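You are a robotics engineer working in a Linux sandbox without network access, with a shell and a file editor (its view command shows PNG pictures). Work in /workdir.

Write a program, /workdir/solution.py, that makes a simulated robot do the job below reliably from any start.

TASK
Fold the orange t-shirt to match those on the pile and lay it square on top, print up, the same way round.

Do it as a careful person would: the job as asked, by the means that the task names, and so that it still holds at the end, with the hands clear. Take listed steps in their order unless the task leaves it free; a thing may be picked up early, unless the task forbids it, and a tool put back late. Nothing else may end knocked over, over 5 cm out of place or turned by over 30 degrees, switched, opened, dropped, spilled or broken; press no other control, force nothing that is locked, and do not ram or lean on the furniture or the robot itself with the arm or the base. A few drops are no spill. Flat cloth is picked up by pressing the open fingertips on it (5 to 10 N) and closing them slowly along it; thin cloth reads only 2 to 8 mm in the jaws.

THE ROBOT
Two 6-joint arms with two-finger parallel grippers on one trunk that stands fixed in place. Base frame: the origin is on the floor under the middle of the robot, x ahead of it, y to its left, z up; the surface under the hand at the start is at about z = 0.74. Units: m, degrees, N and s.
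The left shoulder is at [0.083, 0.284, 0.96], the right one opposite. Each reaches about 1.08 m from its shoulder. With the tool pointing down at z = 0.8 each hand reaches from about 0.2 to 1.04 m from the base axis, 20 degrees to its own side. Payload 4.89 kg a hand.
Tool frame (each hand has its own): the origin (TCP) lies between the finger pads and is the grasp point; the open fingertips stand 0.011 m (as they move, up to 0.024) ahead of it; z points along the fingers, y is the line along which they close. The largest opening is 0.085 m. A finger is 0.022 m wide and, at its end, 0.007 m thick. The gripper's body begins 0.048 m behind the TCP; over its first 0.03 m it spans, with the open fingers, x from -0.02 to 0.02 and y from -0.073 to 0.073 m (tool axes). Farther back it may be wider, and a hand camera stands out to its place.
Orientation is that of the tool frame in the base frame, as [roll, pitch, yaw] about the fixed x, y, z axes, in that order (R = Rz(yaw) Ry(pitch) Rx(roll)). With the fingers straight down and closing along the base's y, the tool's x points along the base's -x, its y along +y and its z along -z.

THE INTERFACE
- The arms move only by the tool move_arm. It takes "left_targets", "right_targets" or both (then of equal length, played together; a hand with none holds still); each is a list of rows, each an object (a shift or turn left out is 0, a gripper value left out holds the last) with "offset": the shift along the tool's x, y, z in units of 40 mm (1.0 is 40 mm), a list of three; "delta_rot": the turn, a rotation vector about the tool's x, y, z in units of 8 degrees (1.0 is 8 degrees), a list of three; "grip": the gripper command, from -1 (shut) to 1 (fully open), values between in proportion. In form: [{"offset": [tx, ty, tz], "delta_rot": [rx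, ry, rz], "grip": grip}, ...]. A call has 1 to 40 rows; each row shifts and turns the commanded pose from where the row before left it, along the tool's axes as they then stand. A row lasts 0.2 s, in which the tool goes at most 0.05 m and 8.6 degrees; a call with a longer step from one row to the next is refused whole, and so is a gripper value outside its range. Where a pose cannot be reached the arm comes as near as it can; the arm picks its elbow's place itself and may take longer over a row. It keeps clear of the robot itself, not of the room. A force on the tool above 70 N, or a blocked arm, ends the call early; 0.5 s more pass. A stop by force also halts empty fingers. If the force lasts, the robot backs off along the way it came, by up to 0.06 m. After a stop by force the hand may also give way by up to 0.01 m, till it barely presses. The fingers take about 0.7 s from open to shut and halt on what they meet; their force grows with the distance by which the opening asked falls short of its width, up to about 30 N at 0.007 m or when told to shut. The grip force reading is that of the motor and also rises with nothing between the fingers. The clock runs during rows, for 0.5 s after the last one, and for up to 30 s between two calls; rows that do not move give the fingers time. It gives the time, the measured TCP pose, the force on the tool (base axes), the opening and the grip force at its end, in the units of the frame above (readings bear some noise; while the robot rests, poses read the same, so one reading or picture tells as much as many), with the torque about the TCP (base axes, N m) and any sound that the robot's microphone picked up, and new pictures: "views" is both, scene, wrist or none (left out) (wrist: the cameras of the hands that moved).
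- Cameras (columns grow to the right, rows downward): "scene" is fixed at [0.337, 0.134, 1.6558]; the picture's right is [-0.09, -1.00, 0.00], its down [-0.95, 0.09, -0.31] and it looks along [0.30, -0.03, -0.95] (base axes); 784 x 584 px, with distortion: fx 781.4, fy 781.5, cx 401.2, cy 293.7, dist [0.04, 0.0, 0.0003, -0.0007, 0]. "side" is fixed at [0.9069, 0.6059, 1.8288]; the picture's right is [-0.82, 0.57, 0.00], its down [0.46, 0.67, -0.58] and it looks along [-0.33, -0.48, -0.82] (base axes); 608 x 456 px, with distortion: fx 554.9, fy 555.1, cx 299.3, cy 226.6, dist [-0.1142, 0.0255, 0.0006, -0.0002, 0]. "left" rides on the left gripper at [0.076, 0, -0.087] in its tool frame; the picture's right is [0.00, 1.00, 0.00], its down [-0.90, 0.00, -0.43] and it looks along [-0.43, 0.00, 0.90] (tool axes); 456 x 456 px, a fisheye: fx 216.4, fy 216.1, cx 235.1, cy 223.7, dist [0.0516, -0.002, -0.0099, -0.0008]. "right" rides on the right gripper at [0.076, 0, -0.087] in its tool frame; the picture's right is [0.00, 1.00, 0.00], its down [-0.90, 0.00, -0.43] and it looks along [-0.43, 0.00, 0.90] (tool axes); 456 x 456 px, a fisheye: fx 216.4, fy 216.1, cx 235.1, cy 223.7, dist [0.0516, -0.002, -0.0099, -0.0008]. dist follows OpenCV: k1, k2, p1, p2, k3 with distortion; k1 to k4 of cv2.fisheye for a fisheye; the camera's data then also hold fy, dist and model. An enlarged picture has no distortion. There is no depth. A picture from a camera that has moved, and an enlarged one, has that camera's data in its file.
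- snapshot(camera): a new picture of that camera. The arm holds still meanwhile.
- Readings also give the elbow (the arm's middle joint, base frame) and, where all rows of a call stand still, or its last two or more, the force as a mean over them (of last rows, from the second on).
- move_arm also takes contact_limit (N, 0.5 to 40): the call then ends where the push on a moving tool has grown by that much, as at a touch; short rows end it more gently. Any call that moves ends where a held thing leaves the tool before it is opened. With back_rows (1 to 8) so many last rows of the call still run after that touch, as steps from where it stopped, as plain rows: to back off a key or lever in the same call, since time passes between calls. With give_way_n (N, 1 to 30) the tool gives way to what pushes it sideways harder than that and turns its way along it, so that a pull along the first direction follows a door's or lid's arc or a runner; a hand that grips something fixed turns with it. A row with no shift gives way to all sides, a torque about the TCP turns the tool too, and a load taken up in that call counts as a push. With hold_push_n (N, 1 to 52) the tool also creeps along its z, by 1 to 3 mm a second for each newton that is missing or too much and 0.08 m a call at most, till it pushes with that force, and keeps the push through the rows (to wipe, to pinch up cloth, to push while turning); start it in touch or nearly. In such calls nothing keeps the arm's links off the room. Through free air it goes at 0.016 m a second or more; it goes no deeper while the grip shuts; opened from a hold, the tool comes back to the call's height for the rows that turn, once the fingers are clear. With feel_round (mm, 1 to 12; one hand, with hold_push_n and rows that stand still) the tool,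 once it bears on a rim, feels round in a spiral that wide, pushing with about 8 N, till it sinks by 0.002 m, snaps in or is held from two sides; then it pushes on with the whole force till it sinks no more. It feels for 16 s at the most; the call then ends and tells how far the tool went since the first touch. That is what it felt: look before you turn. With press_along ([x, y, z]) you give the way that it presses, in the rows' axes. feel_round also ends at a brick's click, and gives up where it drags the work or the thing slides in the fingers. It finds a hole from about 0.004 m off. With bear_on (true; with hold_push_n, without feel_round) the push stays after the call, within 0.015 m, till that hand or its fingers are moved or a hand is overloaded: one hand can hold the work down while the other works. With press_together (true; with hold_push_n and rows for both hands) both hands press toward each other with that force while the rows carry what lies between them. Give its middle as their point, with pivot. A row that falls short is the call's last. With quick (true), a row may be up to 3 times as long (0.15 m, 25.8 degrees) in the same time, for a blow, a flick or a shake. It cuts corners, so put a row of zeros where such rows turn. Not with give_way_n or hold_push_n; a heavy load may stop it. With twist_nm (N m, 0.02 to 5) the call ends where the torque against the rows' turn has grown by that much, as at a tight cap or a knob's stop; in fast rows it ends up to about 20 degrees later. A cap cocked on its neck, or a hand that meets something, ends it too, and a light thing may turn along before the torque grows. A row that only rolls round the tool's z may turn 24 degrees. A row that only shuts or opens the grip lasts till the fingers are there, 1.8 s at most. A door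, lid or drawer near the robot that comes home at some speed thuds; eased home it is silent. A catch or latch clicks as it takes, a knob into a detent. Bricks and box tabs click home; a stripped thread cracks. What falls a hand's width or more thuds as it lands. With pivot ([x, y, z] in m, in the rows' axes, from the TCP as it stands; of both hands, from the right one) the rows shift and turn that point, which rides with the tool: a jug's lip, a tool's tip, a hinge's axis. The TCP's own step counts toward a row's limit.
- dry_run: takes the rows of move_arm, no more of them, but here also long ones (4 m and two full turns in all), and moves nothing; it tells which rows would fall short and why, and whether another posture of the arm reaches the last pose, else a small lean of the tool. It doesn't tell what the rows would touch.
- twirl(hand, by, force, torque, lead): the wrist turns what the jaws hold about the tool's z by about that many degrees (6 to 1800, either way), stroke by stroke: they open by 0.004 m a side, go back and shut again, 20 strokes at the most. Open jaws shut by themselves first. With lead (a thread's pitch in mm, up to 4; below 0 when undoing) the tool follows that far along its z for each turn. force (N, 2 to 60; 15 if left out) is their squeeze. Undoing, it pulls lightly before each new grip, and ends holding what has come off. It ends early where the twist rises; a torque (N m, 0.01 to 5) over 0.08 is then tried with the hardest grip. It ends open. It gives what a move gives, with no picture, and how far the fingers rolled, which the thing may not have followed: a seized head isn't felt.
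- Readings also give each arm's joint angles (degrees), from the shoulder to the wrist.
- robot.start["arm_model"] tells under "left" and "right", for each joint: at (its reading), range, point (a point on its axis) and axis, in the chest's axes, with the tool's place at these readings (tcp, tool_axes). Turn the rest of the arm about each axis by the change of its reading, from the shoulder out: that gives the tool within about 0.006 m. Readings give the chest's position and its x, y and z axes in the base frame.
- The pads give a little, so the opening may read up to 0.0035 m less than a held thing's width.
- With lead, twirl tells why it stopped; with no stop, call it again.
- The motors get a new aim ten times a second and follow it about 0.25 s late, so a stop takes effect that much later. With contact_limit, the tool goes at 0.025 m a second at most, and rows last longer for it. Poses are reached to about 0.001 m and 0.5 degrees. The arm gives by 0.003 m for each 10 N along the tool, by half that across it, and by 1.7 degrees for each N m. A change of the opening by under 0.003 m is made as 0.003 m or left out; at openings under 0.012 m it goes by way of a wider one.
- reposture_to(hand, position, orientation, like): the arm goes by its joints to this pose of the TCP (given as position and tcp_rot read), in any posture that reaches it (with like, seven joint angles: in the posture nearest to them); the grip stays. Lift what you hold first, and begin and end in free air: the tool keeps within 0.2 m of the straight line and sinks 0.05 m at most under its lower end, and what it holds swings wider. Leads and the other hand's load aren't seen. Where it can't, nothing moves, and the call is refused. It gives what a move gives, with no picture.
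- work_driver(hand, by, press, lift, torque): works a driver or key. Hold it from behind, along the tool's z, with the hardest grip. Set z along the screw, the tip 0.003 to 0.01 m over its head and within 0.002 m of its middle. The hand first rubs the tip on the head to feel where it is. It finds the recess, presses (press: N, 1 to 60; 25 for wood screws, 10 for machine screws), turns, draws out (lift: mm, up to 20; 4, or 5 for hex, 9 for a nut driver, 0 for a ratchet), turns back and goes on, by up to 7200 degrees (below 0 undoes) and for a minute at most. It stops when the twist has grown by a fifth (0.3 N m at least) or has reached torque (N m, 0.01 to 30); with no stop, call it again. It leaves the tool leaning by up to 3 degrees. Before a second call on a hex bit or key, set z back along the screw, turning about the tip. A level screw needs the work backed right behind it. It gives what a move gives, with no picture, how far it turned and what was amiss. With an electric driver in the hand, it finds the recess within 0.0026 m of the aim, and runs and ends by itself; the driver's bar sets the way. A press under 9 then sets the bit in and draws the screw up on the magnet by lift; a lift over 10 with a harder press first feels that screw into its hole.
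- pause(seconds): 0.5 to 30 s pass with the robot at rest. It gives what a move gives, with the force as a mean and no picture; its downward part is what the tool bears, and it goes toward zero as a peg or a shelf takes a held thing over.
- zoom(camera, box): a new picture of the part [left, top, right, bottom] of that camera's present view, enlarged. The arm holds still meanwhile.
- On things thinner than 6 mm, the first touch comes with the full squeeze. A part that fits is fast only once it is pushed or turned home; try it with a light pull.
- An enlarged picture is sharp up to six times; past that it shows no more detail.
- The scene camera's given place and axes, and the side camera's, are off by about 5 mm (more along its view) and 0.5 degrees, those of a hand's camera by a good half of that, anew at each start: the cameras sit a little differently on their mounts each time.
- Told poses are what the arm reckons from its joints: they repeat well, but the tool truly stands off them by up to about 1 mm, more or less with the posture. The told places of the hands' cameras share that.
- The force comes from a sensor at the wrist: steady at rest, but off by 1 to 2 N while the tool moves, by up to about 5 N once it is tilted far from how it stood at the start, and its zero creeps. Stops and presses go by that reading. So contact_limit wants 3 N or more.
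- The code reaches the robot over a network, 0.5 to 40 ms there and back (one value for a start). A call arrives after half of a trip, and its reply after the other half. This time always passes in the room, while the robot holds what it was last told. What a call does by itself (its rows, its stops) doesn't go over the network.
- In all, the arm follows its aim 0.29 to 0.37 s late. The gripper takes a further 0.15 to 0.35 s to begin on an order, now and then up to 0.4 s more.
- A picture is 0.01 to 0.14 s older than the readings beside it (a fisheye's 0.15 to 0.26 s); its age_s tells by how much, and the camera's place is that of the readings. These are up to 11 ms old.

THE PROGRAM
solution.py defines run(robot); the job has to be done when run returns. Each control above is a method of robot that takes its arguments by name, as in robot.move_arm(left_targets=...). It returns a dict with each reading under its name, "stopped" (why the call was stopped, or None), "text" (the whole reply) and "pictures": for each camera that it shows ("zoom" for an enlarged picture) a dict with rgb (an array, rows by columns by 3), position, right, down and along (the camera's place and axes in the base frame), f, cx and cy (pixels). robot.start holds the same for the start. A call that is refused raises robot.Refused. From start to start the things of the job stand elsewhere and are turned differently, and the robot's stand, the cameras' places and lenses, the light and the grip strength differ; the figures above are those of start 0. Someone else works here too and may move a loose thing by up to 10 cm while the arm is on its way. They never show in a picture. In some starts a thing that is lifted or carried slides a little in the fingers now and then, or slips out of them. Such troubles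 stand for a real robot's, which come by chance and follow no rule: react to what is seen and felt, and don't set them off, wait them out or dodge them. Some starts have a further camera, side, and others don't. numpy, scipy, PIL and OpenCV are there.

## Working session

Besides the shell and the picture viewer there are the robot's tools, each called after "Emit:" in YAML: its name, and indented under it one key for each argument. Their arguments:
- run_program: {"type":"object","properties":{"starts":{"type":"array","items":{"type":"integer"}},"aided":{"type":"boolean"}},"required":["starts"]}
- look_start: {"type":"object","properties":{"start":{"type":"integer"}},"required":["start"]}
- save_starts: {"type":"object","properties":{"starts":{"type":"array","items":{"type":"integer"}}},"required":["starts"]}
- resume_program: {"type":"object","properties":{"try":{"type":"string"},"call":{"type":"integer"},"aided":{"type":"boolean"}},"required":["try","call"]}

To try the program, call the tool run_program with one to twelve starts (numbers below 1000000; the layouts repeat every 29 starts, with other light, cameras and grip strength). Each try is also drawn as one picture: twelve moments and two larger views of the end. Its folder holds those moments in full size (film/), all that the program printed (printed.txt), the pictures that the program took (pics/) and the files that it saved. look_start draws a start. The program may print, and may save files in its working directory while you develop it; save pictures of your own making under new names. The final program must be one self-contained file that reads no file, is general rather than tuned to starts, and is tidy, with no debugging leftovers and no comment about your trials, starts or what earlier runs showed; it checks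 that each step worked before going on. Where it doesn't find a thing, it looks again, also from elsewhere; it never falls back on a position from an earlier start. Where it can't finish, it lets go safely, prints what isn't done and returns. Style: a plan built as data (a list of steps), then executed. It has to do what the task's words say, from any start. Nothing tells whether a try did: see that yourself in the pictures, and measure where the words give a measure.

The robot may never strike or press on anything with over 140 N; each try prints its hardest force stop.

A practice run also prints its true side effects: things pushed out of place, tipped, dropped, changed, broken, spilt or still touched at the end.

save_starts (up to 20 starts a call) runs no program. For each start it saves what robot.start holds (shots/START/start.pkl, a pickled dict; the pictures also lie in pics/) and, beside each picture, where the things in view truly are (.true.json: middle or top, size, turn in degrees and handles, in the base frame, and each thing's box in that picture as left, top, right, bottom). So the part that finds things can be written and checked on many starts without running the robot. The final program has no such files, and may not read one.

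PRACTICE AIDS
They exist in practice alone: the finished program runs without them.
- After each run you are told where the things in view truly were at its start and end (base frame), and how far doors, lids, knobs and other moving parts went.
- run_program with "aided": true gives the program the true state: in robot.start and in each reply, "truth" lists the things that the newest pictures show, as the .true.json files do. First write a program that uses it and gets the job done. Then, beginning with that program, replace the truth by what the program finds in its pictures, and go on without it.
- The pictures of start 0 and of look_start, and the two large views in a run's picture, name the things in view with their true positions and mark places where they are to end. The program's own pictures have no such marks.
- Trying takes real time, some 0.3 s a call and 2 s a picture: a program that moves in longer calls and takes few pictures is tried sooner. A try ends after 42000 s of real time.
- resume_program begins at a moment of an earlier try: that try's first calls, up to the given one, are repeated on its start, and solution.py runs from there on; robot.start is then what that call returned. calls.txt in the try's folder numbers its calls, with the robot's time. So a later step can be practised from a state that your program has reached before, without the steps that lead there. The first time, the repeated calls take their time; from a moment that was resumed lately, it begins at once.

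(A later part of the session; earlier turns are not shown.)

View /workdir/view/a.jpg

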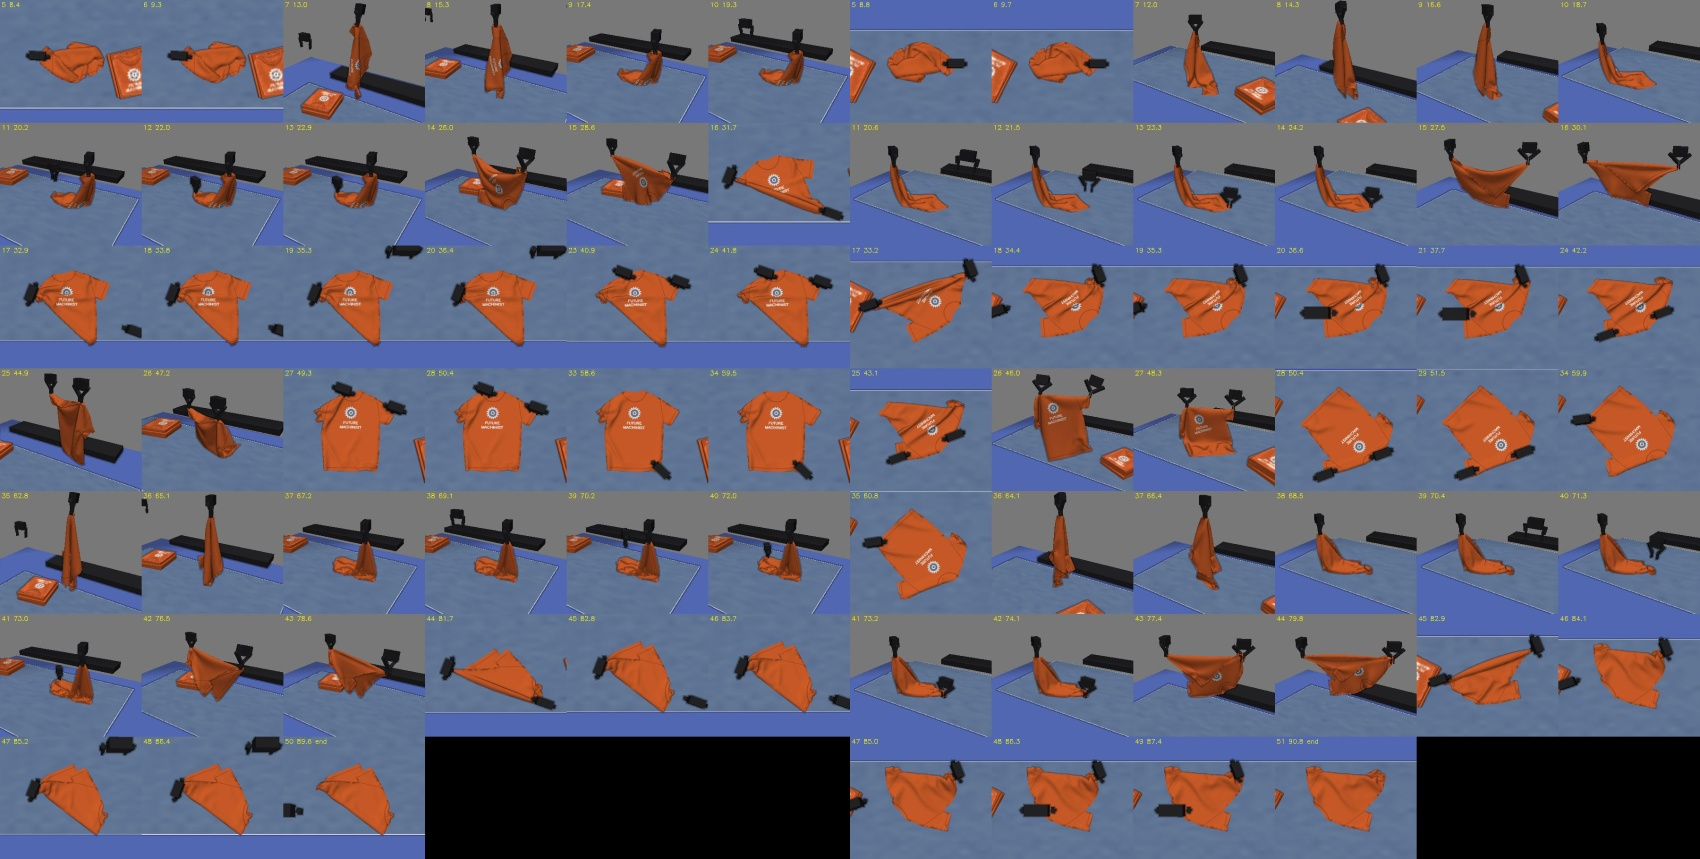

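```bash
cd /workdir; wc -l src/*.py; cat src/a_motion.py
```

```text
  301 src/a_motion.py
  237 src/b_sight.py
  421 src/c_job.py
   11 src/emuflat.py
   23 src/v1.py
   76 src/z_dev.py
 1069 total
"""Fold the loose t-shirt like those on the pile and lay it square on top of them.

The shirt is hung from a tip, spread, laid flat with its print down, folded at the
sides and at the hem, and turned over onto the pile. PLAN, at the end, lists the steps.
Units are metres and degrees, in the base frame.
"""
from dataclasses import dataclass
from typing import Callable, NamedTuple, Optional

import cv2
import numpy as np
from scipy import ndimage
from scipy.spatial.transform import Rotation

HANDS = ("left", "right")
SIDE = {"left": 1, "right": -1}
OTHER = {"left": "right", "right": "left"}
TABLE_Z = 0.74


class Setback(Exception):
    """A step didn't work. `resume` names the step to go on from, if not the usual one."""

    def __init__(self, what, resume=None):
        super().__init__(what)
        self.resume = resume


def unit(vector):
    return np.asarray(vector, float) / np.linalg.norm(vector)


def heading(direction):
    return np.degrees(np.arctan2(direction[1], direction[0]))


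def direction_of(angle):
    return np.array([np.cos(np.radians(angle)), np.sin(np.radians(angle))])


@dataclass(frozen=True)
class Frame:
    """Level shirt coordinates: v runs from the collar down, u across to the robot's left."""

    origin: np.ndarray
    angle: float

    @property
    def along(self):
        return direction_of(self.angle)

    @property
    def across(self):
        return direction_of(self.angle + np.copysign(90, self.along[0]))

    def at(self, u, v):
        return self.origin + np.multiply.outer(u, self.across) + np.multiply.outer(v, self.along)

    def coords(self, xy):
        return (xy - self.origin) @ self.across, (xy - self.origin) @ self.along


# ---------------------------------------------------------------- the arms

FULL_OPENING = 0.085
CAMERA_IN_TOOL = np.array([0.076, 0, -0.087])
MAX_STRETCH = 0.806     # of upper arm and forearm together, with a little to spare
MAX_LEAN = 80
ROW_SHIFT, ROW_TURN = 0.048, 8.4
ROWS_PER_CALL = 16


class Goal(NamedTuple):
    """Where a hand is to be at the end of a leg; what is None stays as it is."""

    position: Optional[np.ndarray] = None
    rotation: Optional[Rotation] = None
    opening: Optional[float] = None


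def arm_base(hand):
    return np.array([0.06, SIDE[hand] * 0.42, 0.96])


def in_reach(hand, position, rotation):
    fingers = rotation.apply([0, 0, 1])
    wrist = position - 0.242 * fingers - arm_base(hand)
    offset = np.degrees(np.arcsin(min(1, 0.134 / np.hypot(*wrist[:2]))))
    out = np.append(direction_of(heading(wrist) + SIDE[hand] * offset), 0)
    forearm_end = wrist - 0.0997 * unit(np.cross(fingers, [-out[1], out[0], 0]))
    return np.hypot(forearm_end @ out, forearm_end[2]) <= MAX_STRETCH


def pointing_down(yaw):
    return Rotation.from_euler("xyz", [180, 0, 180 + yaw], degrees=True)


def leaned(rotation, angle, towards):
    """The rotation, turned so that the fingers point `angle` towards a level direction."""
    axis = np.array([towards[1], -towards[0], 0])
    return Rotation.from_rotvec(np.radians(angle) * axis) * rotation


def closing_yaw(direction, near=0.0):
    """The yaw that shuts the jaws along a level line: of the two, the one nearer to `near`."""
    return (heading(direction) - near) % 180 - 90 + near


def fingertip(opening):
    """How far the fingertips stand ahead of the TCP."""
    return np.interp(opening, [0, 0.02, 0.04, 0.06, 0.085], [0.0242, 0.0243, 0.0228, 0.019, 0.011])


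def lowest_part(rotation, opening):
    """How far the hand reaches down below its TCP."""
    corners = np.array([[0.011, opening / 2 + 0.007, fingertip(opening)], [0.02, 0.073, -0.048]])
    up = rotation.inv().apply([0, 0, 1])
    return np.max(corners[:, :2] @ np.abs(up[:2]) - corners[:, 2] * up[2])


def holding(hand, xy, z, rotation, floor=TABLE_Z):
    """The goal that has the fingertips at a place, leaning out as far as the reach asks."""
    outward = unit(xy - arm_base(hand)[:2])
    for lean in range(0, MAX_LEAN + 1, 2):
        turned = leaned(rotation, lean, outward)
        position = np.append(xy, z) - turned.apply([0, 0, fingertip(0)])
        position[2] = max(position[2], floor + 0.003 + lowest_part(turned, 0.03))
        if in_reach(hand, position, turned):
            return Goal(position, turned)
    return None


def parked(hand):
    return Goal(np.array([0.45, SIDE[hand] * 0.52, 1.15]), pointing_down(0), FULL_OPENING)


def viewing(hand, xy, height):
    """The goal that has the hand's camera over a place, leaning out as far as the reach asks."""
    outward = unit(xy - arm_base(hand)[:2])
    for lean in range(0, MAX_LEAN + 1, 3):
        tilt = leaned(Rotation.identity(), lean, outward)
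        rotation = tilt * pointing_down(0)
        position = np.append(xy, TABLE_Z) + tilt.apply([0, 0, height]) - rotation.apply(CAMERA_IN_TOOL)
        if in_reach(hand, position, rotation):
            return Goal(position, rotation, FULL_OPENING)
    return None


class Arms:
    """Moves the hands through goals in the base frame."""

    def __init__(self, robot):
        self.robot = robot
        self.reading = robot.start
        self.aim = {hand: self.measured(hand) for hand in HANDS}

    def measured(self, hand):
        rotation = Rotation.from_euler("xyz", self.reading[hand + "_tcp_rot"], degrees=True)
        return Goal(np.array(self.reading[hand + "_position"], float), rotation)

    def tip(self, hand):
        return self.aim[hand].position + self.aim[hand].rotation.apply([0, 0, fingertip(0)])

    def opening(self, hand):
        return self.reading[hand + "_gripper_width"]

    def shifted(self, hand, shift):
        return Goal(self.aim[hand].position + shift)

    def raised(self, hand, height):
        """A goal that much higher, drawn back along the fingers where the reach asks."""
        position, rotation, _ = self.aim[hand]
        position = position + [0, 0, height]
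        inward = unit(arm_base(hand) - position) * [1, 1, 0]
        for _ in range(30):
            if in_reach(hand, position, rotation):
                break
            position = position + 0.005 * inward
        return Goal(position)

    def rows(self, legs):
        """Each hand's rows for the legs, and the goals at which they end."""
        hands = [hand for hand in HANDS if any(hand in leg for leg in legs)]
        rows = {hand: [] for hand in hands}
        now = {hand: self.aim[hand] for hand in hands}
        for leg in legs:
            moves, count = {}, leg.get("rows", 1)
            for hand in hands:
                goal = leg.get(hand, Goal())
                if goal is None:
                    raise Setback(f"the {hand} hand can't reach where it has to go")
                start, turned, _ = now[hand]
                shift = np.zeros(3) if goal.position is None else goal.position - start
                turn = Rotation.identity() if goal.rotation is None else turned.inv() * goal.rotation
                moves[hand] = shift, turn.as_rotvec(), goal.opening
                size = max(np.linalg.norm(shift) / ROW_SHIFT, np.degrees(turn.magnitude()) / ROW_TURN)
                count = max(count, int(np.ceil(size / leg.get("pace", 1) - 1e-6)))
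            for hand, (shift, turn, opening) in moves.items():
                start, turned, _ = now[hand]
                for _ in range(count):
                    row = {"offset": (turned.inv().apply(shift) / count / 0.04).tolist(),
                           "delta_rot": (np.degrees(turn) / count / 8).tolist()}
                    if opening is not None:
                        row["grip"] = 2 * opening / FULL_OPENING - 1
                    rows[hand].append(row)
                    turned = turned * Rotation.from_rotvec(turn / count)
                now[hand] = Goal(start + shift, turned)
        return rows, now

    def move(self, *legs, **options):
        """Play legs, each {hand: Goal}, with "rows" (at least so many) and "pace" (up to 3).

        Tells whether a contact_limit ended the move; any other stop is a setback.
        """
        rows, ends = self.rows(legs)
        if any(leg.get("pace", 1) > 1 for leg in legs):
            options["quick"] = True
        count = len(next(iter(rows.values())))
        size = int(np.ceil(count / np.ceil(count / ROWS_PER_CALL)))
        for first in range(0, count, size):
            targets = {hand + "_targets": rows[hand][first:first + size] for hand in rows}
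            try:
                self.reading = self.robot.move_arm(**targets, **options)
                stop = self.reading["stopped"]
            except self.robot.Refused as refusal:
                self.reading = self.robot.pause(seconds=0.5)
                stop = f"a move was refused: {refusal}"
            if stop:
                self.aim.update({hand: self.measured(hand) for hand in rows})
                if "contact_limit" in options and "force" in stop:
                    return True
                raise Setback(stop)
        for hand, end in ends.items():
            in_the_air = end.position[2] > TABLE_Z + 0.1
            self.aim[hand] = end._replace(position=self.measured(hand).position) if in_the_air else end
        return False

    def check_grip(self, hands):
        empty = [hand for hand in hands if self.opening(hand) < 0.0004]
        if empty:
            raise Setback(f"no cloth in the {' and the '.join(empty)} hand")

    def park(self, hands=HANDS):
        """Take the hands up and out to their sides, open."""
        self.move({hand: self.raised(hand, max(0, 0.92 - self.tip(hand)[2])) for hand in hands},
                  {**{hand: parked(hand) for hand in hands}, "pace": 2})


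@dataclass
class Bite:
    """A pinch: where the jaws meet, the yaws that will do, and how much cloth lies there."""

    point: np.ndarray
    yaws: tuple
    opening: float = 0.035
    thickness: float = 0.0


def bite_goal(hand, bite):
    """The goal with both open fingertips on the cloth, leaning about their line if need be, and its yaw."""
    for lean in range(0, 43, 3):
        for yaw in bite.yaws:
            towards = direction_of(yaw)
            towards *= np.sign(towards @ (bite.point - arm_base(hand)[:2]))
            rotation = leaned(pointing_down(yaw), lean, towards)
            position = np.append(bite.point, 0) - rotation.apply([0, 0, fingertip(bite.opening)])
            position[2] = TABLE_Z + bite.thickness + lowest_part(rotation, bite.opening)
            if in_reach(hand, position + [0, 0, 0.01], rotation):
                return Goal(position, rotation, bite.opening), yaw
    raise Setback(f"the cloth lies out of the {hand} hand's reach")


def pinch(arms, bites):
    """Press the open fingertips on the cloth and shut them along it. Gives the hands' yaws."""
    goals, yaws = {}, {}
    for hand, bite in bites.items():
        goals[hand], yaws[hand] = bite_goal(hand, bite)

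    def above(height):
        return {hand: goal._replace(position=goal.position - goal.rotation.apply([0, 0, height]))
                for hand, goal in goals.items()}

    arms.move({**above(0.11), "pace": 2})
    arms.move(above(0.015), goals, {hand: Goal() for hand in goals},
              {hand: Goal(opening=0.013 + 2 * bites[hand].thickness) for hand in goals})
    grown = {hand: fingertip(0) - fingertip(bite.opening) for hand, bite in bites.items()}
    arms.move({hand: arms.shifted(hand, [0, 0, grown[hand] + 0.0005])._replace(opening=0) for hand in goals},
              {hand: Goal(opening=0) for hand in goals})
    arms.check_grip(goals)
    return yaws


def let_go(arms, hands, onward=None):
    """Open the jaws and draw them up out of the cloth, first stroking the pinched edge down `onward`."""
    if onward is None:
        legs = [{hand: Goal(opening=0.035) for hand in hands}]
    else:
        legs = [{hand: Goal(opening=0.022) for hand in hands}, {hand: Goal() for hand in hands},
                {hand: arms.shifted(hand, np.append(0.04 * onward, 0.002)) for hand in hands}]
    arms.move(*legs)
    arms.move({hand: arms.raised(hand, 0.09)._replace(opening=0.035) for hand in hands})
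```

```bash
cd /workdir; cat src/b_sight.py
```

```text
# ---------------------------------------------------------------- the pictures

# Half the outline of the flat shirt, as (u, v) from the middle between the neck's ends.
NECK, SHOULDER = (0.053, 0.0), (0.147, 0.045)
CUFF_TOP, CUFF_LOW = (0.267, 0.122), (0.208, 0.213)
ARMPIT, HEM = (0.169, 0.190), (0.168, 0.468)
DIAGONAL = np.hypot(CUFF_TOP[0] + HEM[0], HEM[1] - CUFF_TOP[1])


def outline(*corners, spacing=0.01):
    """Points along a run of the shirt's edge and along its mirror image, as arrays u and v."""
    runs = [np.linspace(a, b, max(2, int(np.hypot(*np.subtract(a, b)) / spacing)), endpoint=False)
            for a, b in zip(corners, corners[1:])]
    u, v = np.vstack(runs).T
    return np.array([np.r_[u, -u], np.r_[v, v]])


COLLAR_EDGE = outline((0, 0.008), NECK, (0.11, 0.027))
SIDE_EDGE = outline((HEM[0], 0.25), (HEM[0], 0.44))
HEM_EDGE = outline((0.09, HEM[1]), (0, HEM[1]))
SLEEVE_EDGE = outline(SHOULDER, CUFF_TOP, CUFF_LOW, ARMPIT)
LOWER_EDGE = np.hstack([SIDE_EDGE, outline((0.15, HEM[1]), (0, HEM[1]))])


def one_side(edge, side):
    return edge[:, side * edge[0] > 0]


def project(picture, points):
    """Column and row of points in a hand camera's fisheye picture, and their angle off its axis."""
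    rays = points - np.asarray(picture["position"])
    x, y, z = (rays @ np.asarray(picture[axis]) for axis in ("right", "down", "along"))
    radius = np.hypot(x, y) + 1e-9
    angle = np.arctan2(radius, z)
    scale = angle * np.polyval([*picture["dist"][::-1], 1], angle ** 2) / radius
    return picture["f"] * x * scale + picture["cx"], picture["fy"] * y * scale + picture["cy"], angle


class Map:
    """A hand camera's picture redrawn as a square map of the level plane at height z."""

    def __init__(self, picture, middle, half, z, cell=0.002):
        self.picture, self.z, self.cell = picture, z, cell
        self.corner = np.asarray(middle, float) - half
        count = int(2 * half / cell)
        self.xy = self.corner + cell * np.indices((count, count)).transpose(1, 2, 0)
        column, row, angle = project(picture, np.dstack([self.xy, np.full((count, count), z)]))
        right, down = (column - picture["cx"]) / picture["f"], (row - picture["cy"]) / picture["f"]
        clear_of_fingers = (down < 0.11) | (down < 0.45) & (np.abs(right) < 0.27)
        self.seen = (angle < 1.02) & (row > 1) & clear_of_fingers
        image = cv2.GaussianBlur(np.asarray(picture["rgb"], np.float32), (0, 0), 0.6)
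        self.rgb = cv2.remap(image, column.astype(np.float32), row.astype(np.float32), cv2.INTER_LINEAR)
        red, green, blue = self.rgb.transpose(2, 0, 1)
        self.redness = (red - blue) / (red + green + blue + 20)
        self.orange = self.seen & (self.redness > 0.17) & (green > blue)

    def sample(self, layer, xy):
        cells = np.moveaxis((xy - self.corner) / self.cell, -1, 0)
        values = ndimage.map_coordinates(layer, cells.reshape(2, -1), output=float, order=1, mode="nearest")
        return values.reshape(cells.shape[1:])

    def inside(self, points):
        """The cells within the convex hull of some points."""
        hull = cv2.convexHull(np.round((points - self.corner) / self.cell)[:, ::-1].astype(np.int32))
        return cv2.fillConvexPoly(np.zeros(self.seen.shape, np.uint8), hull, 1) > 0

    def cover(self, xy, z):
        """The cells that a convex thing hides, from the map's plane up to height z."""
        camera = np.asarray(self.picture["position"])
        top = camera[:2] + (xy - camera[:2]) * (camera[2] - self.z) / (camera[2] - z)
        return self.inside(np.vstack([xy, top]))


class Patch:
    """The biggest patch of cloth in a map, among the allowed cells."""

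    def __init__(self, plane, allowed=True):
        self.plane = plane
        orange = ndimage.binary_opening(plane.orange & allowed)
        labels, count = ndimage.label(ndimage.binary_fill_holes(ndimage.binary_closing(orange, iterations=2)))
        sizes = np.bincount(labels.ravel())[1:] * plane.cell ** 2
        if count == 0 or sizes.max() < 0.008:
            raise Setback("the shirt isn't to be seen")
        self.mask = labels == sizes.argmax() + 1
        self.area = sizes.max()
        self.print_area = np.sum(ndimage.binary_erosion(self.mask, iterations=3) & ~orange) * plane.cell ** 2
        self.points = plane.xy[self.mask]
        self.middle = self.points.mean(axis=0)
        depth = ndimage.distance_transform_edt(self.mask) - ndimage.distance_transform_edt(~self.mask)
        self.depth_map = (depth - 0.5 * np.sign(depth)) * plane.cell

    def depth(self, xy):
        """How far points lie inside the cloth's edge; below zero outside it."""
        return self.plane.sample(self.depth_map, xy)

    def edge(self, near, outward, within=0.04):
        """Where the cloth ends on a line through a point; None if it doesn't end nearby."""
        line = near + np.outer(np.arange(-within, within, 0.001), outward)
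        inside = self.depth(line) > 0
        ends = np.flatnonzero(inside[:-1] & ~inside[1:])
        return line[ends[np.argmin(np.abs(ends - len(line) / 2))]] if len(ends) else None

    def tip(self, distances):
        """The tip where a measure of the cloth's points is greatest, and the way in from it."""
        point = self.points[distances > distances.max() - 0.003].mean(axis=0)
        nearby = self.points[np.linalg.norm(self.points - point, axis=1) < 0.05]
        return point, unit(nearby.mean(axis=0) - point)

    def fit(self, guess, edge, shift=0.06, turn=20):
        """The frame near a guess that lays the shirt's edge on the cloth's, and the mean misfit."""
        u, v = edge
        for _ in range(4):
            steps = np.linspace(-1, 1, 9)
            pivot = guess.at(0, v.mean())
            shifts = shift * np.dstack(np.meshgrid(steps, steps)).reshape(-1, 2)
            frames = [Frame(pivot - v.mean() * direction_of(angle), angle) for angle in guess.angle + turn * steps]
            points = np.array([frame.at(u, v) for frame in frames])[:, None] + shifts[None, :, None]
            misfit = np.minimum(np.abs(self.depth(points)), max(0.015, shift / 2)).mean(axis=2)
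            i, j = np.unravel_index(misfit.argmin(), misfit.shape)
            guess, shift, turn = Frame(frames[i].origin + shifts[j], frames[i].angle), shift / 3, turn / 3
        return guess, misfit.min()

    def misfit(self, frame, edge):
        """How far the cloth's edge lies from a piece of the shirt's, on average."""
        return np.abs(self.depth(frame.at(*edge))).mean()

    def sides(self, frame, v):
        """The least and the greatest u of the cloth at about v."""
        us, vs = frame.coords(self.points)
        us = us[np.abs(vs - v) < 0.006]
        if not len(us):
            raise Setback("the shirt is shorter than it should be")
        return us.min(), us.max()

    def ends(self, frame, u):
        """The least and the greatest v of the cloth at about u."""
        us, vs = frame.coords(self.points)
        vs = vs[np.abs(us - u) < 0.006]
        if not len(vs):
            raise Setback("the shirt is narrower than it should be")
        return vs.min(), vs.max()


def print_pattern(angle, cell):
    """How pale the chest is round the print's gear, with the text towards `angle`."""
    count = int(0.1 / cell)
    xy = cell * (np.indices((2 * count + 1,) * 2).transpose(1, 2, 0) - count)
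    u, v = Frame(np.zeros(2), angle).coords(xy)
    text = (np.abs(v - 0.052) < 0.008) & (np.abs(u) < 0.042) | (np.abs(v - 0.074) < 0.008) & (np.abs(u) < 0.061)
    pale = ndimage.gaussian_filter((np.hypot(u, v) < 0.034) + 0.6 * text, 0.003 / cell)
    chest = (np.abs(u) < 0.08) & (np.hypot(u, v) < 0.095)
    pale = (pale - pale[chest].mean()) * chest
    return (pale / np.sum(pale ** 2)).astype(np.float32)


def find_print(plane, angles):
    """The frame at the gear of the print that matches best, and how well it does (about 1)."""
    pale = np.where(plane.seen, np.clip(1 - plane.redness / 0.4, 0, 1), 1).astype(np.float32)
    ringed = ndimage.uniform_filter(plane.orange.astype(np.float32), int(0.15 / plane.cell)) > 0.5
    best = Frame(plane.corner, 0.0), 0.0
    for angle in angles:
        match = cv2.filter2D(pale, -1, print_pattern(angle, plane.cell)) * ringed
        if match.max() > best[1]:
            best = Frame(plane.xy[np.unravel_index(match.argmax(), match.shape)], angle), match.max()
    return best


@dataclass
class Pile:
    """The pile: the frame at its middle, its size and the height of its top."""

    frame: Frame
    width: float
    length: float
    top: float

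    def corners(self, margin=0.0):
        return self.frame.at(np.array([1, 1, -1, -1]) * (self.width / 2 + margin),
                             np.array([1, -1, -1, 1]) * (self.length / 2 + margin))

    def distance(self, xy):
        u, v = self.frame.coords(xy)
        return np.hypot(np.maximum(np.abs(u) - self.width / 2, 0), np.maximum(np.abs(v) - self.length / 2, 0))


def locate_pile(pictures):
    """The frame at the gear on the pile and its height, from the pictures of both hands."""
    guess = TABLE_Z + 0.06
    found = [find_print(Map(picture, (0.65, 0), 0.75, guess, 0.005), range(0, 360, 10)) for picture in pictures]
    (gear, match), seen_from = max(zip(found, pictures), key=lambda pair: pair[0][1])
    if match < 0.5:
        raise Setback("the pile isn't to be seen")
    spots = [find_print(Map(picture, gear.origin, 0.2, guess), gear.angle + np.arange(-8, 9, 4))[0].origin
             for picture in pictures]
    cameras = [np.asarray(picture["position"]) for picture in pictures]
    slopes = [(spot - camera[:2]) / (camera[2] - guess) for spot, camera in zip(spots, cameras)]
    apart = slopes[0] - slopes[1]
    rise = (spots[0] - spots[1]) @ apart / (apart @ apart)
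    return Frame(spots[0] - rise * slopes[0], gear.angle), guess + rise


def measure_pile(picture, near, top):
    """The pile as a picture from above shows it, near where it was thought to be."""
    gear, match = find_print(Map(picture, near.origin, 0.24, top), near.angle + np.arange(-30, 31, 3))
    if match < 0.5:
        raise Setback("the pile isn't where it was")
    gear, _ = find_print(Map(picture, gear.origin, 0.13, top, 0.001), gear.angle + np.arange(-3, 3.1, 1))
    plane = Map(picture, gear.origin, 0.2, top - 0.015)
    u, v = gear.coords(plane.xy)
    cloth = Patch(plane, (np.abs(u) < 0.14) & (np.abs(v) < 0.16))
    right, left = np.median([cloth.sides(gear, v) for v in np.linspace(-0.08, 0.04, 7)], axis=0)
    collar, fold = np.median([cloth.ends(gear, u) for u in np.linspace(-0.06, 0.06, 7)], axis=0)
    return Pile(Frame(gear.at((left + right) / 2, (collar + fold) / 2), gear.angle), left - right, fold - collar, top)


def find_table(pictures, on_it):
    """The table's least and greatest (x, y): the first long straight edges round a point on it."""
    cell = 0.004
    planes = [Map(picture, on_it, 1.2, TABLE_Z, cell) for picture in pictures]
    middle = len(planes[0].seen) // 2
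    bounds = np.array([on_it - 1.2, on_it + 1.2])
    for axis, width in ((0, 0.45), (1, 0.15)):
        band = slice(middle - int(width / cell), middle + int(width / cell))
        contrast = 0
        for plane in planes:
            bare = plane.seen & ~ndimage.binary_dilation(plane.orange, iterations=12)
            image = np.moveaxis(np.where(bare[..., None], np.log(plane.rgb + 10), np.nan), axis, 0)[:, band]
            step = np.ma.masked_invalid(np.roll(image, 1, axis=0) - np.roll(image, -1, axis=0))
            typical = np.abs(np.ma.median(step, axis=1).filled(0)) * (step.count(axis=1) > 30)
            contrast = np.maximum(contrast, typical.max(axis=1))
        for end, way in enumerate((-1, 1)):
            edges = np.flatnonzero(contrast[middle::way] > 0.1)
            if len(edges):
                bounds[end, axis] = on_it[axis] + way * (edges[0] + 1) * cell
    return bounds
```

```bash
cd /workdir; sed -n 1,420p src/c_job.py
```

```text
# ---------------------------------------------------------------- the job

SIZE_TOLERANCE = 0.025
OVER, DIRECT, HANG_TWIST, STROKE, GRAB = 0.02, True, -90, True, "edge"
TWIST, BACK, PULL_HEIGHT, SLEEVE_V, SLEEVE_W, FLAT, TRIMS = -55, 0, 0.48, 0.14, 0.015, 0.015, 2


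class Job:
    """What is known of the table, the pile and the shirt."""

    def __init__(self, robot):
        self.robot = robot
        self.arms = Arms(robot)
        self.table = None       # its least and greatest (x, y)
        self.pile = None
        self.work = None        # the frame in which the shirt is to be folded
        self.shirt = None       # the frame in which it was last seen
        self.spot = None        # its middle
        self.first_tip = None   # a bite chosen for the next start from a tip
        self.pile_hand, self.free_hand = HANDS
        self.relays = self.pulls = 0

    def look(self, hand, xy, height):
        """A picture from one hand's camera, with the other hand out of the way."""
        self.arms.move({hand: viewing(hand, xy, height), OTHER[hand]: parked(OTHER[hand]), "pace": 2},
                       {hand: Goal()})
        return self.picture(hand)

    def picture(self, hand):
        return self.robot.snapshot(camera=hand)["pictures"][hand]

    def cloth(self, picture, xy, z=TABLE_Z + 0.004):
        """The loose shirt in a picture."""
        plane = Map(picture, xy, 0.45, z)
        patch = Patch(plane, ~plane.cover(self.pile.corners(0.012), self.pile.top))
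        self.spot = patch.middle
        return patch

    def see(self, xy, height=0.52, z=TABLE_Z + 0.004):
        return self.cloth(self.look(self.free_hand, xy, height), xy, z)

    def see_pile(self, near, top):
        self.pile = measure_pile(self.look(self.pile_hand, near.origin, 0.42), near, top)


def held(frame, span, v, z, yaws, **more):
    """A leg with the fingertips of both hands level, `span` apart across a frame."""
    return {**{hand: holding(hand, frame.at(SIDE[hand] * span / 2, v), z, pointing_down(yaws[hand]))
               for hand in HANDS}, **more}


def pull_taut(arms, frame, most):
    """Draw the hands apart until the cloth between them is taut. Gives the span to keep."""
    def apart(by):
        return {hand: arms.shifted(hand, np.append(SIDE[hand] * by / 2 * frame.across, 0)) for hand in HANDS}

    def span():
        return np.linalg.norm(arms.tip("left") - arms.tip("right"))

    arms.move(apart(most - span()), contact_limit=3)
    arms.check_grip(HANDS)
    return span() - 0.008


def arc(hand, start, end, yaw, land, points=8):
    """The goals that carry a pinched edge over a fold, to `land` above the table."""
    goals = []
    for part in np.linspace(0, 1, points + 1)[1:]:
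        way = (1 - np.cos(np.pi * part)) / 2
        rise = 0.45 * np.sin(np.pi * part) + 0.55 * (1 - abs(2 * way - 1))
        z = TABLE_Z + part * land + 0.85 * rise * np.linalg.norm(end - start) / 2
        goals.append(holding(hand, start + way * (end - start), z, pointing_down(yaw)))
    return goals


def choose_work_frame(table, pile, free_hand):
    """Where the flat shirt lies on the table, clear of the pile and best within reach.

    Its collar points the other way than those on the pile, as it is turned over at the end.
    """
    rows = ((0, 0.1), (0.12, 0.27), (0.27, 0.27), (0.42, 0.27), (HEM[1], HEM[0]))
    u, v = np.array([(u, v) for v, half in rows for u in np.linspace(-half, half, 5)]
                    + [(0.31 * SIDE[free_hand], 0.16)]).T
    necks = np.dstack(np.meshgrid(np.arange(0.25, 1, 0.01), np.arange(-0.45, 0.45, 0.01))).reshape(-1, 1, 2)
    straight = 0 if pile.frame.along[0] < 0 else 180
    best, least = None, np.inf
    for turn in range(-20, 21, 5):
        frame = Frame(np.zeros(2), straight + turn)
        points = necks + frame.at(u, v)
        off_table = np.maximum(table[0] - points, points - table[1]).max(axis=(1, 2))
        cost = 40 * np.maximum(off_table + 0.025, 0) + 10 * np.maximum(off_table + 0.08, 0) ** 2
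        cost += 20 * np.maximum(0.08 - pile.distance(points).min(axis=1), 0) + 0.002 * abs(turn)
        for hand in HANDS:
            bites = necks + frame.at(SIDE[hand] * np.array([0.08, 0.08, 0]), np.array([0, HEM[1], 0.16]))
            reach = np.linalg.norm(bites - arm_base(hand)[:2], axis=2)
            cost += np.sum(12 * (reach - np.clip(reach, 0.42, 0.86)) ** 2 + 0.5 * (reach - 0.65) ** 2, axis=1)
        if cost.min() < least:
            best, least = Frame(necks[cost.argmin(), 0], frame.angle), cost.min()
    return best


def survey(job):
    """Find the pile, the table and the loose shirt, and choose where to work."""
    job.arms.move({hand: Goal(np.array([0.55, SIDE[hand] * 0.35, 1.3]), pointing_down(0), FULL_OPENING)
                   for hand in HANDS}, {"left": Goal()})
    pictures = {hand: job.picture(hand) for hand in HANDS}
    gear, top = locate_pile(list(pictures.values()))
    job.pile_hand, job.free_hand = HANDS if gear.origin[1] > 0 else HANDS[::-1]
    job.see_pile(gear, top)
    job.cloth(pictures[job.free_hand], np.array([0.65, 0]))
    job.table = find_table(pictures.values(), (gear.origin + job.spot) / 2)
    job.table[1, 0] = min(job.table[1, 0], job.table[0, 0] + 0.75)
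    job.work = choose_work_frame(job.table, job.pile, job.free_hand)


def tip_bite(cloth, measure):
    """A pinch of the tip at which a measure of the cloth's points is greatest."""
    tip, inward = cloth.tip(measure)
    return Bite(tip + 0.014 * inward, tuple(closing_yaw(inward) + turn for turn in (0, 30, -30)))


def take_tip(job):
    """Pinch the tip that sticks out farthest."""
    hand = job.free_hand
    if job.first_tip is None:
        cloth = job.see(job.spot, 0.45)
        offsets = cloth.points - cloth.middle
        job.first_tip = tip_bite(cloth, np.linalg.norm(offsets, axis=1) + 0.2 * SIDE[hand] * offsets[:, 1])
    bite, job.first_tip = job.first_tip, None
    pinch(job.arms, {hand: bite})


def take_opposite_tip(job):
    """Hang the shirt from the held tip, trail it onto the table and pinch its far end."""
    arms, hand, other = job.arms, job.free_hand, job.pile_hand
    down = pointing_down(closing_yaw(job.work.across) + TWIST)

    def over(u, height):
        return {hand: holding(hand, job.work.at(SIDE[hand] * u, 0.16), TABLE_Z + height, down)}

    landing = job.work.at(-SIDE[hand] * 0.08, 0.16)
    arms.move({hand: arms.raised(hand, 0.2)}, over(-0.25, 0.62))
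    arms.move(over(-0.19, 0.56), over(0.1, 0.47), over(0.37, 0.24))
    arms.check_grip([hand])
    arms.move({other: viewing(other, landing, 0.36), "pace": 2.5}, {other: Goal()})
    cloth = job.cloth(job.picture(other), landing)
    pinch(arms, {other: tip_bite(cloth, np.linalg.norm(cloth.points - arms.tip(hand)[:2], axis=1))})


def stretch(job, v, twist):
    """Lift the shirt by its two tips and draw it taut, as far out along v as the arms reach."""
    arms, work = job.arms, job.work
    yaws = {job.pile_hand: closing_yaw(work.across), job.free_hand: closing_yaw(work.across) + twist}
    z = TABLE_Z + 0.39
    while v > 0.3 and not all(held(work, 0.54, v, z, yaws).values()):
        v -= 0.01
    arms.move({hand: arms.raised(hand, 0.12) for hand in HANDS}, held(work, 0.47, v, z, yaws))
    return pull_taut(arms, work, DIAGONAL + 0.02), v, yaws


def spread(job):
    """Draw the stretched shirt down onto the table, and change the second hand to the next tip."""
    if DIRECT:
        return
    arms, work, hand = job.arms, job.work, job.pile_hand
    span, _, yaws = stretch(job, 0.05, 80)
    arms.move(*[held(work, span - slack, v, TABLE_Z + height, yaws)
                for v, height, slack in ((0.14, 0.305, 0), (0.39, 0.07, 0), (0.42, 0.016, 0.012))])
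    arms.check_grip(HANDS)
    let_go(arms, [hand])
    middle = work.at(SIDE[hand] * 0.08, 0.24)
    arms.move({hand: viewing(hand, middle, 0.45), "pace": 2.5}, {hand: Goal()})
    cloth = job.cloth(job.picture(hand), middle)
    distances = np.linalg.norm(cloth.points - arms.tip(job.free_hand)[:2], axis=1)
    distances *= work.coords(cloth.points)[1] < 0.42 - 0.16
    if distances.max() < 0.42:
        raise Setback("the shirt hasn't come open")
    pinch(arms, {hand: tip_bite(cloth, distances)})


def lay_out(job):
    """Draw the stretched shirt down onto the table. Unless its hem lies open, take the next tip."""
    arms, work, hand = job.arms, job.work, job.pile_hand
    span, start, yaws = stretch(job, 0.45, HANG_TWIST)
    path = ((start - 0.1, 0.305, 0), (0.1, 0.07, 0), (0.07, 0.016, 0.012))
    if BACK:
        path = ((start - 0.1, 0.305, 0), (0.122 - BACK, 0.11, 0), (0.122 - 0.3 * BACK, 0.06, 0), (0.122, 0.016, 0.012))
    arms.move(*[held(work, span - slack, v, TABLE_Z + height, yaws) for v, height, slack in path])
    arms.check_grip(HANDS)
    let_go(arms, [hand])
    middle = work.at(SIDE[hand] * 0.05, 0.24)
    arms.move({hand: viewing(hand, middle, 0.45), "pace": 2.5}, {hand: Goal()})
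    job.seen = cloth = job.cloth(job.picture(hand), middle)
    if hem_corners(cloth, work):
        let_go(arms, [job.free_hand])
        return
    distances = np.linalg.norm(cloth.points - arms.tip(job.free_hand)[:2], axis=1)
    distances *= work.coords(cloth.points)[1] > 0.07 + 0.16
    job.relays += 1
    if distances.max() < 0.42 or job.relays % 3 == 0:
        raise Setback("the shirt hasn't come open")
    pinch(arms, {hand: tip_bite(cloth, distances)})
    return "lay it out"


def hem_corners(cloth, frame):
    """The hem's corners, if the hem lies open and about square across the frame."""
    edge = np.hstack([outline((HEM[0], HEM[1] - 0.09), HEM), HEM_EDGE])
    hem = np.percentile(frame.coords(cloth.points)[1], 98)
    body, _ = cloth.fit(Frame(frame.at(0, hem - HEM[1]), frame.angle), edge)
    if cloth.misfit(body, edge) > 0.009:
        return None
    us, vs = body.coords(cloth.points)
    return {hand: cloth.tip((vs + SIDE[hand] * us) * (vs > HEM[1] - 0.06))[0] for hand in HANDS}


def pull_straight(job):
    """Lift the shirt by the hem's corners, so that its creases fall out, and draw it down flat."""
    arms, work, cloth = job.arms, job.work, job.seen
    corners = hem_corners(cloth, work)
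    if not corners:
        raise Setback("the hem doesn't lie open")
    span = np.linalg.norm(corners["left"] - corners["right"])
    yaws = pinch(arms, {hand: Bite(corner - 0.012 * SIDE[hand] * work.across - 0.014 * work.along,
                                   (closing_yaw(work.across),)) for hand, corner in corners.items()})
    end = HEM[1] - 0.014
    height = 0.49 if job.pulls else PULL_HEIGHT
    job.pulls += 1
    top = end - height - 0.03
    path = ((top, height), (top + 0.09, height - 0.05), (end - 0.03, 0.07), (end, 0.014))
    legs = [held(work, span - 0.03, v, TABLE_Z + height, yaws) for v, height in path]
    arms.move(legs[0])
    arms.move(*legs[1:])
    arms.check_grip(HANDS)
    let_go(arms, HANDS)


def check_flat(job):
    """See that the shirt lies flat with its print down."""
    job.seen = cloth = job.see(job.work.at(0, 0.23))
    edges = [COLLAR_EDGE, one_side(SIDE_EDGE, 1), one_side(SIDE_EDGE, -1), HEM_EDGE]
    job.shirt, _ = cloth.fit(job.work, np.hstack(edges))
    if cloth.print_area > 0.002:
        job.first_tip = tip_bite(cloth, SIDE[job.pile_hand] * job.work.coords(cloth.points)[0])
        raise Setback("the shirt lies with its print up")
    if max(cloth.misfit(job.shirt, edge) for edge in edges) > FLAT and job.pulls < 2:
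        raise Setback("the shirt doesn't lie flat", "pull it straight")


def fold_in(job, places, inset, width, land, rise):
    """Pinch the side edges, each hand at its v, and lay them over creases that lie `width` apart."""
    arms, shirt = job.arms, job.shirt
    bites, ends = {}, {}
    for hand, v in places.items():
        u = max(SIDE[hand] * np.array(job.seen.sides(shirt, v))) - inset
        bites[hand] = Bite(shirt.at(SIDE[hand] * u, v), (closing_yaw(shirt.across),))
        ends[hand] = shirt.at(SIDE[hand] * (width - u), v)
    yaws = pinch(arms, bites)
    for hand, bite in bites.items():
        arms.move(*[{hand: goal} for goal in arc(hand, bite.point, ends[hand], yaws[hand], land)])
        arms.check_grip([hand])
        let_go(arms, [hand], -SIDE[hand] * shirt.across if STROKE else None)
        arms.move({hand: arms.shifted(hand, np.append(SIDE[hand] * 0.26 * shirt.across, 0.03)), "pace": 2})
        land += rise


def fold_sleeves(job):
    """Draw each sleeve over to the middle, so that its side of the shirt folds in behind it."""
    fold_in(job, dict.fromkeys(HANDS, SLEEVE_V), 0.015, job.pile.width + SLEEVE_W, 0.016, 0.008)


def even_sides(job):
    """Fold in what still stands out at the sides, until the shirt is as wide as the pile."""
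    shirt, half = job.shirt, job.pile.width / 2
    vs = np.array([0.435, 0.38, 0.32, 0.26, 0.2, 0.15, 0.1, 0.065])
    for attempt in range(TRIMS + 1):
        job.seen = job.see(shirt.at(0, 0.23), z=TABLE_Z + 0.008)
        right, left = np.array([job.seen.sides(shirt, v) for v in vs]).T
        excess = {"left": left - half, "right": -right - half}
        log('     excess', _r(excess["left"]), _r(excess["right"]))
        places = {hand: vs[np.argmax(excess[hand] + 0.02 * vs)] for hand in HANDS if excess[hand].max() > 0.016}
        if not places:
            return
        if attempt < TRIMS:
            fold_in(job, places, 0.011, job.pile.width - 0.008, 0.016, 0)
    raise Setback("the sides aren't folded in evenly")


def fold_hem(job):
    """Lay the hem over onto the shoulders."""
    if GRAB == "shop":
        return
    arms, shirt, cloth = job.arms, job.shirt, job.seen
    collar = np.mean([cloth.ends(shirt, u)[0] for u in (-0.06, -0.05, 0.05, 0.06)])
    bites, ends = {}, {}
    for hand in HANDS:
        u = SIDE[hand] * (max(SIDE[hand] * np.array(cloth.sides(shirt, collar + 0.43))) - 0.025)
        point = shirt.at(u, cloth.ends(shirt, u)[1] - 0.015)
        choices = closing_yaw(shirt.along, -90 * SIDE[hand]), heading(point - arm_base(hand)[:2])
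        bites[hand] = Bite(point, choices, 0.04, 0.002)
        ends[hand] = shirt.at(SIDE[hand] * abs(u), collar + 0.04)
    yaws = pinch(arms, bites)
    arcs = [arc(hand, bites[hand].point, ends[hand], yaws[hand], 0.026) for hand in HANDS]
    arms.move(*[dict(zip(HANDS, goals)) for goals in zip(*arcs)])
    arms.check_grip(HANDS)
    let_go(arms, HANDS, -shirt.along if STROKE else None)


def take_bundle(job):
    """Pinch the two corners of the folded end."""
    shirt = job.shirt
    job.see_pile(job.pile.frame, job.pile.top)
    cloth = job.see(shirt.at(0, 0.12), 0.4, TABLE_Z + 0.012)
    right, left = np.median([cloth.sides(shirt, v) for v in np.linspace(0.06, 0.19, 5)], axis=0)
    collar, fold = np.median([cloth.ends(shirt, u) for u in np.linspace(-0.06, 0.06, 7)], axis=0)
    log('     bundle', _r([left, right, collar, fold]))
    job.shirt = shirt = Frame(shirt.at((left + right) / 2, collar), shirt.angle)
    job.span, job.length = left - right - 0.05, fold - collar
    end, inset, opening, thickness = {"edge": (1, -0.015, 0.04, 0.005), "mid": (1, -0.028, 0.035, 0.006),
                                      "wide": (1, -0.016, 0.055, 0.005), "collar": (0, 0.052, 0.05, 0.006),
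                                      "shop": (0, 0.018, 0.045, 0.002)}[GRAB]
    bites = {}
    for hand in HANDS:
        u = SIDE[hand] * job.span / 2
        yaw = closing_yaw(shirt.along, -90 * SIDE[hand])
        choices = yaw, heading(shirt.at(u, 0.24) - arm_base(hand)[:2])
        bites[hand] = Bite(shirt.at(u, cloth.ends(shirt, u)[end] + inset), choices, opening, thickness)
    job.yaws = pinch(job.arms, bites)
    job.inset = 0.015 if end else inset + 0.012


def stack(job):
    """Lift the folded shirt, carry it to the pile and draw it down on top, print up."""
    arms, shirt, pile, span = job.arms, job.shirt, job.pile, job.span
    hanging = job.length - job.inset
    turn = (pile.frame.angle - shirt.angle) % 360 - 180
    yaws = {hand: yaw + turn for hand, yaw in job.yaws.items()}
    top, half = pile.top + 0.01, pile.length / 2
    way = -1 if GRAB == "collar" else 1
    if GRAB == "shop":
        arms.move(held(shirt, span, 0.13, 0.9, job.yaws), held(shirt, span, 0.42, top + hanging + 0.04, job.yaws))
        arms.move(held(pile.frame, span, 0.02 - half, top + hanging + 0.04, yaws), {"left": Goal()})
        arms.move(held(pile.frame, span, 0.05 - half, top + hanging - 0.02, yaws),
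                  held(pile.frame, span, half + 0.01, top + 0.225, yaws))
        arms.move(held(pile.frame, span, half - 0.06, top + 0.175, yaws), held(pile.frame, span, 0.07 - half, top + 0.075, yaws),
                  held(pile.frame, span, 0.03 - half, top + 0.022, yaws))
        return let_go(arms, HANDS, -pile.frame.along)
    start, end = (job.inset, job.length) if way < 0 else (hanging, 0)
    arms.move(held(shirt, span, start + 0.3 * (end - start), 0.85, job.yaws),
              held(shirt, span, start + 0.9 * (end - start), 0.99, job.yaws),
              held(shirt, span, start + 0.9 * (end - start), top + hanging + 0.05, job.yaws))
    arms.move(held(pile.frame, span, way * (-half - OVER), top + hanging + 0.04, yaws), {"left": Goal()})
    arms.check_grip(HANDS)
    reach = pile.length - job.inset
    path = ((0.035, reach - 0.04), (0.11, reach - 0.105)), ((reach - 0.05, 0.06), (reach, 0.022))
    for part in path:
        arms.move(*[held(pile.frame, span, way * (x - half), top + z, yaws) for x, z in part])
    let_go(arms, HANDS, way * pile.frame.along if STROKE else None)


def check_stack(job):
    """See that the shirt lies square on the pile with its print up."""
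    pile = job.pile
    picture = job.look(job.pile_hand, pile.frame.origin, 0.42)
    _save(Map(picture, pile.frame.origin, 0.225, pile.top + 0.01, 0.001), 'm999_stack.png', [(pile.corners(), (0, 255, 0))])
    job.arms.park()


class Step(NamedTuple):
    name: str
    act: Callable
    resume: str     # the step to go on from when this one fails


PLAN = [
    Step("survey the table", survey, "survey the table"),
    Step("take a tip", take_tip, "take a tip"),
    Step("take the opposite tip", take_opposite_tip, "take a tip"),
    Step("spread the shirt", spread, "take a tip"),
    Step("lay it out", lay_out, "take a tip"),
    Step("pull it straight", pull_straight, "take a tip"),
    Step("see that it lies flat", check_flat, "take a tip"),
    Step("fold the sleeves in", fold_sleeves, "take a tip"),
    Step("even the sides", even_sides, "take a tip"),
    Step("fold the hem up", fold_hem, "take a tip"),
    Step("take the folded shirt", take_bundle, "take a tip"),
    Step("lay it on the pile", stack, "take a tip"),
    Step("check the pile", check_stack, "take a tip"),
]
MAX_SETBACKS = 8


def put_down(job):
    """Lay down whatever is held, on the free part of the table, and take the hands away."""
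    arms = job.arms
    holders = [hand for hand in HANDS if arms.opening(hand) < 0.02]
    if holders:
        let_go(arms, holders)
    arms.park()


def run(robot):
    job = Job(robot)
    names = [step.name for step in PLAN]
    index = setbacks = 0
    while index < len(PLAN):
        step = PLAN[index]
        try:
            again = step.act(job)
            index = names.index(again) if again else index + 1
        except Setback as setback:
            print(f"Couldn't {step.name}: {setback}.")
            put_down(job)
            setbacks += 1
            if setbacks > MAX_SETBACKS:
                print("Not done: " + ", ".join(names[index:]) + ".")
                return
            index = names.index(setback.resume or step.resume)
```

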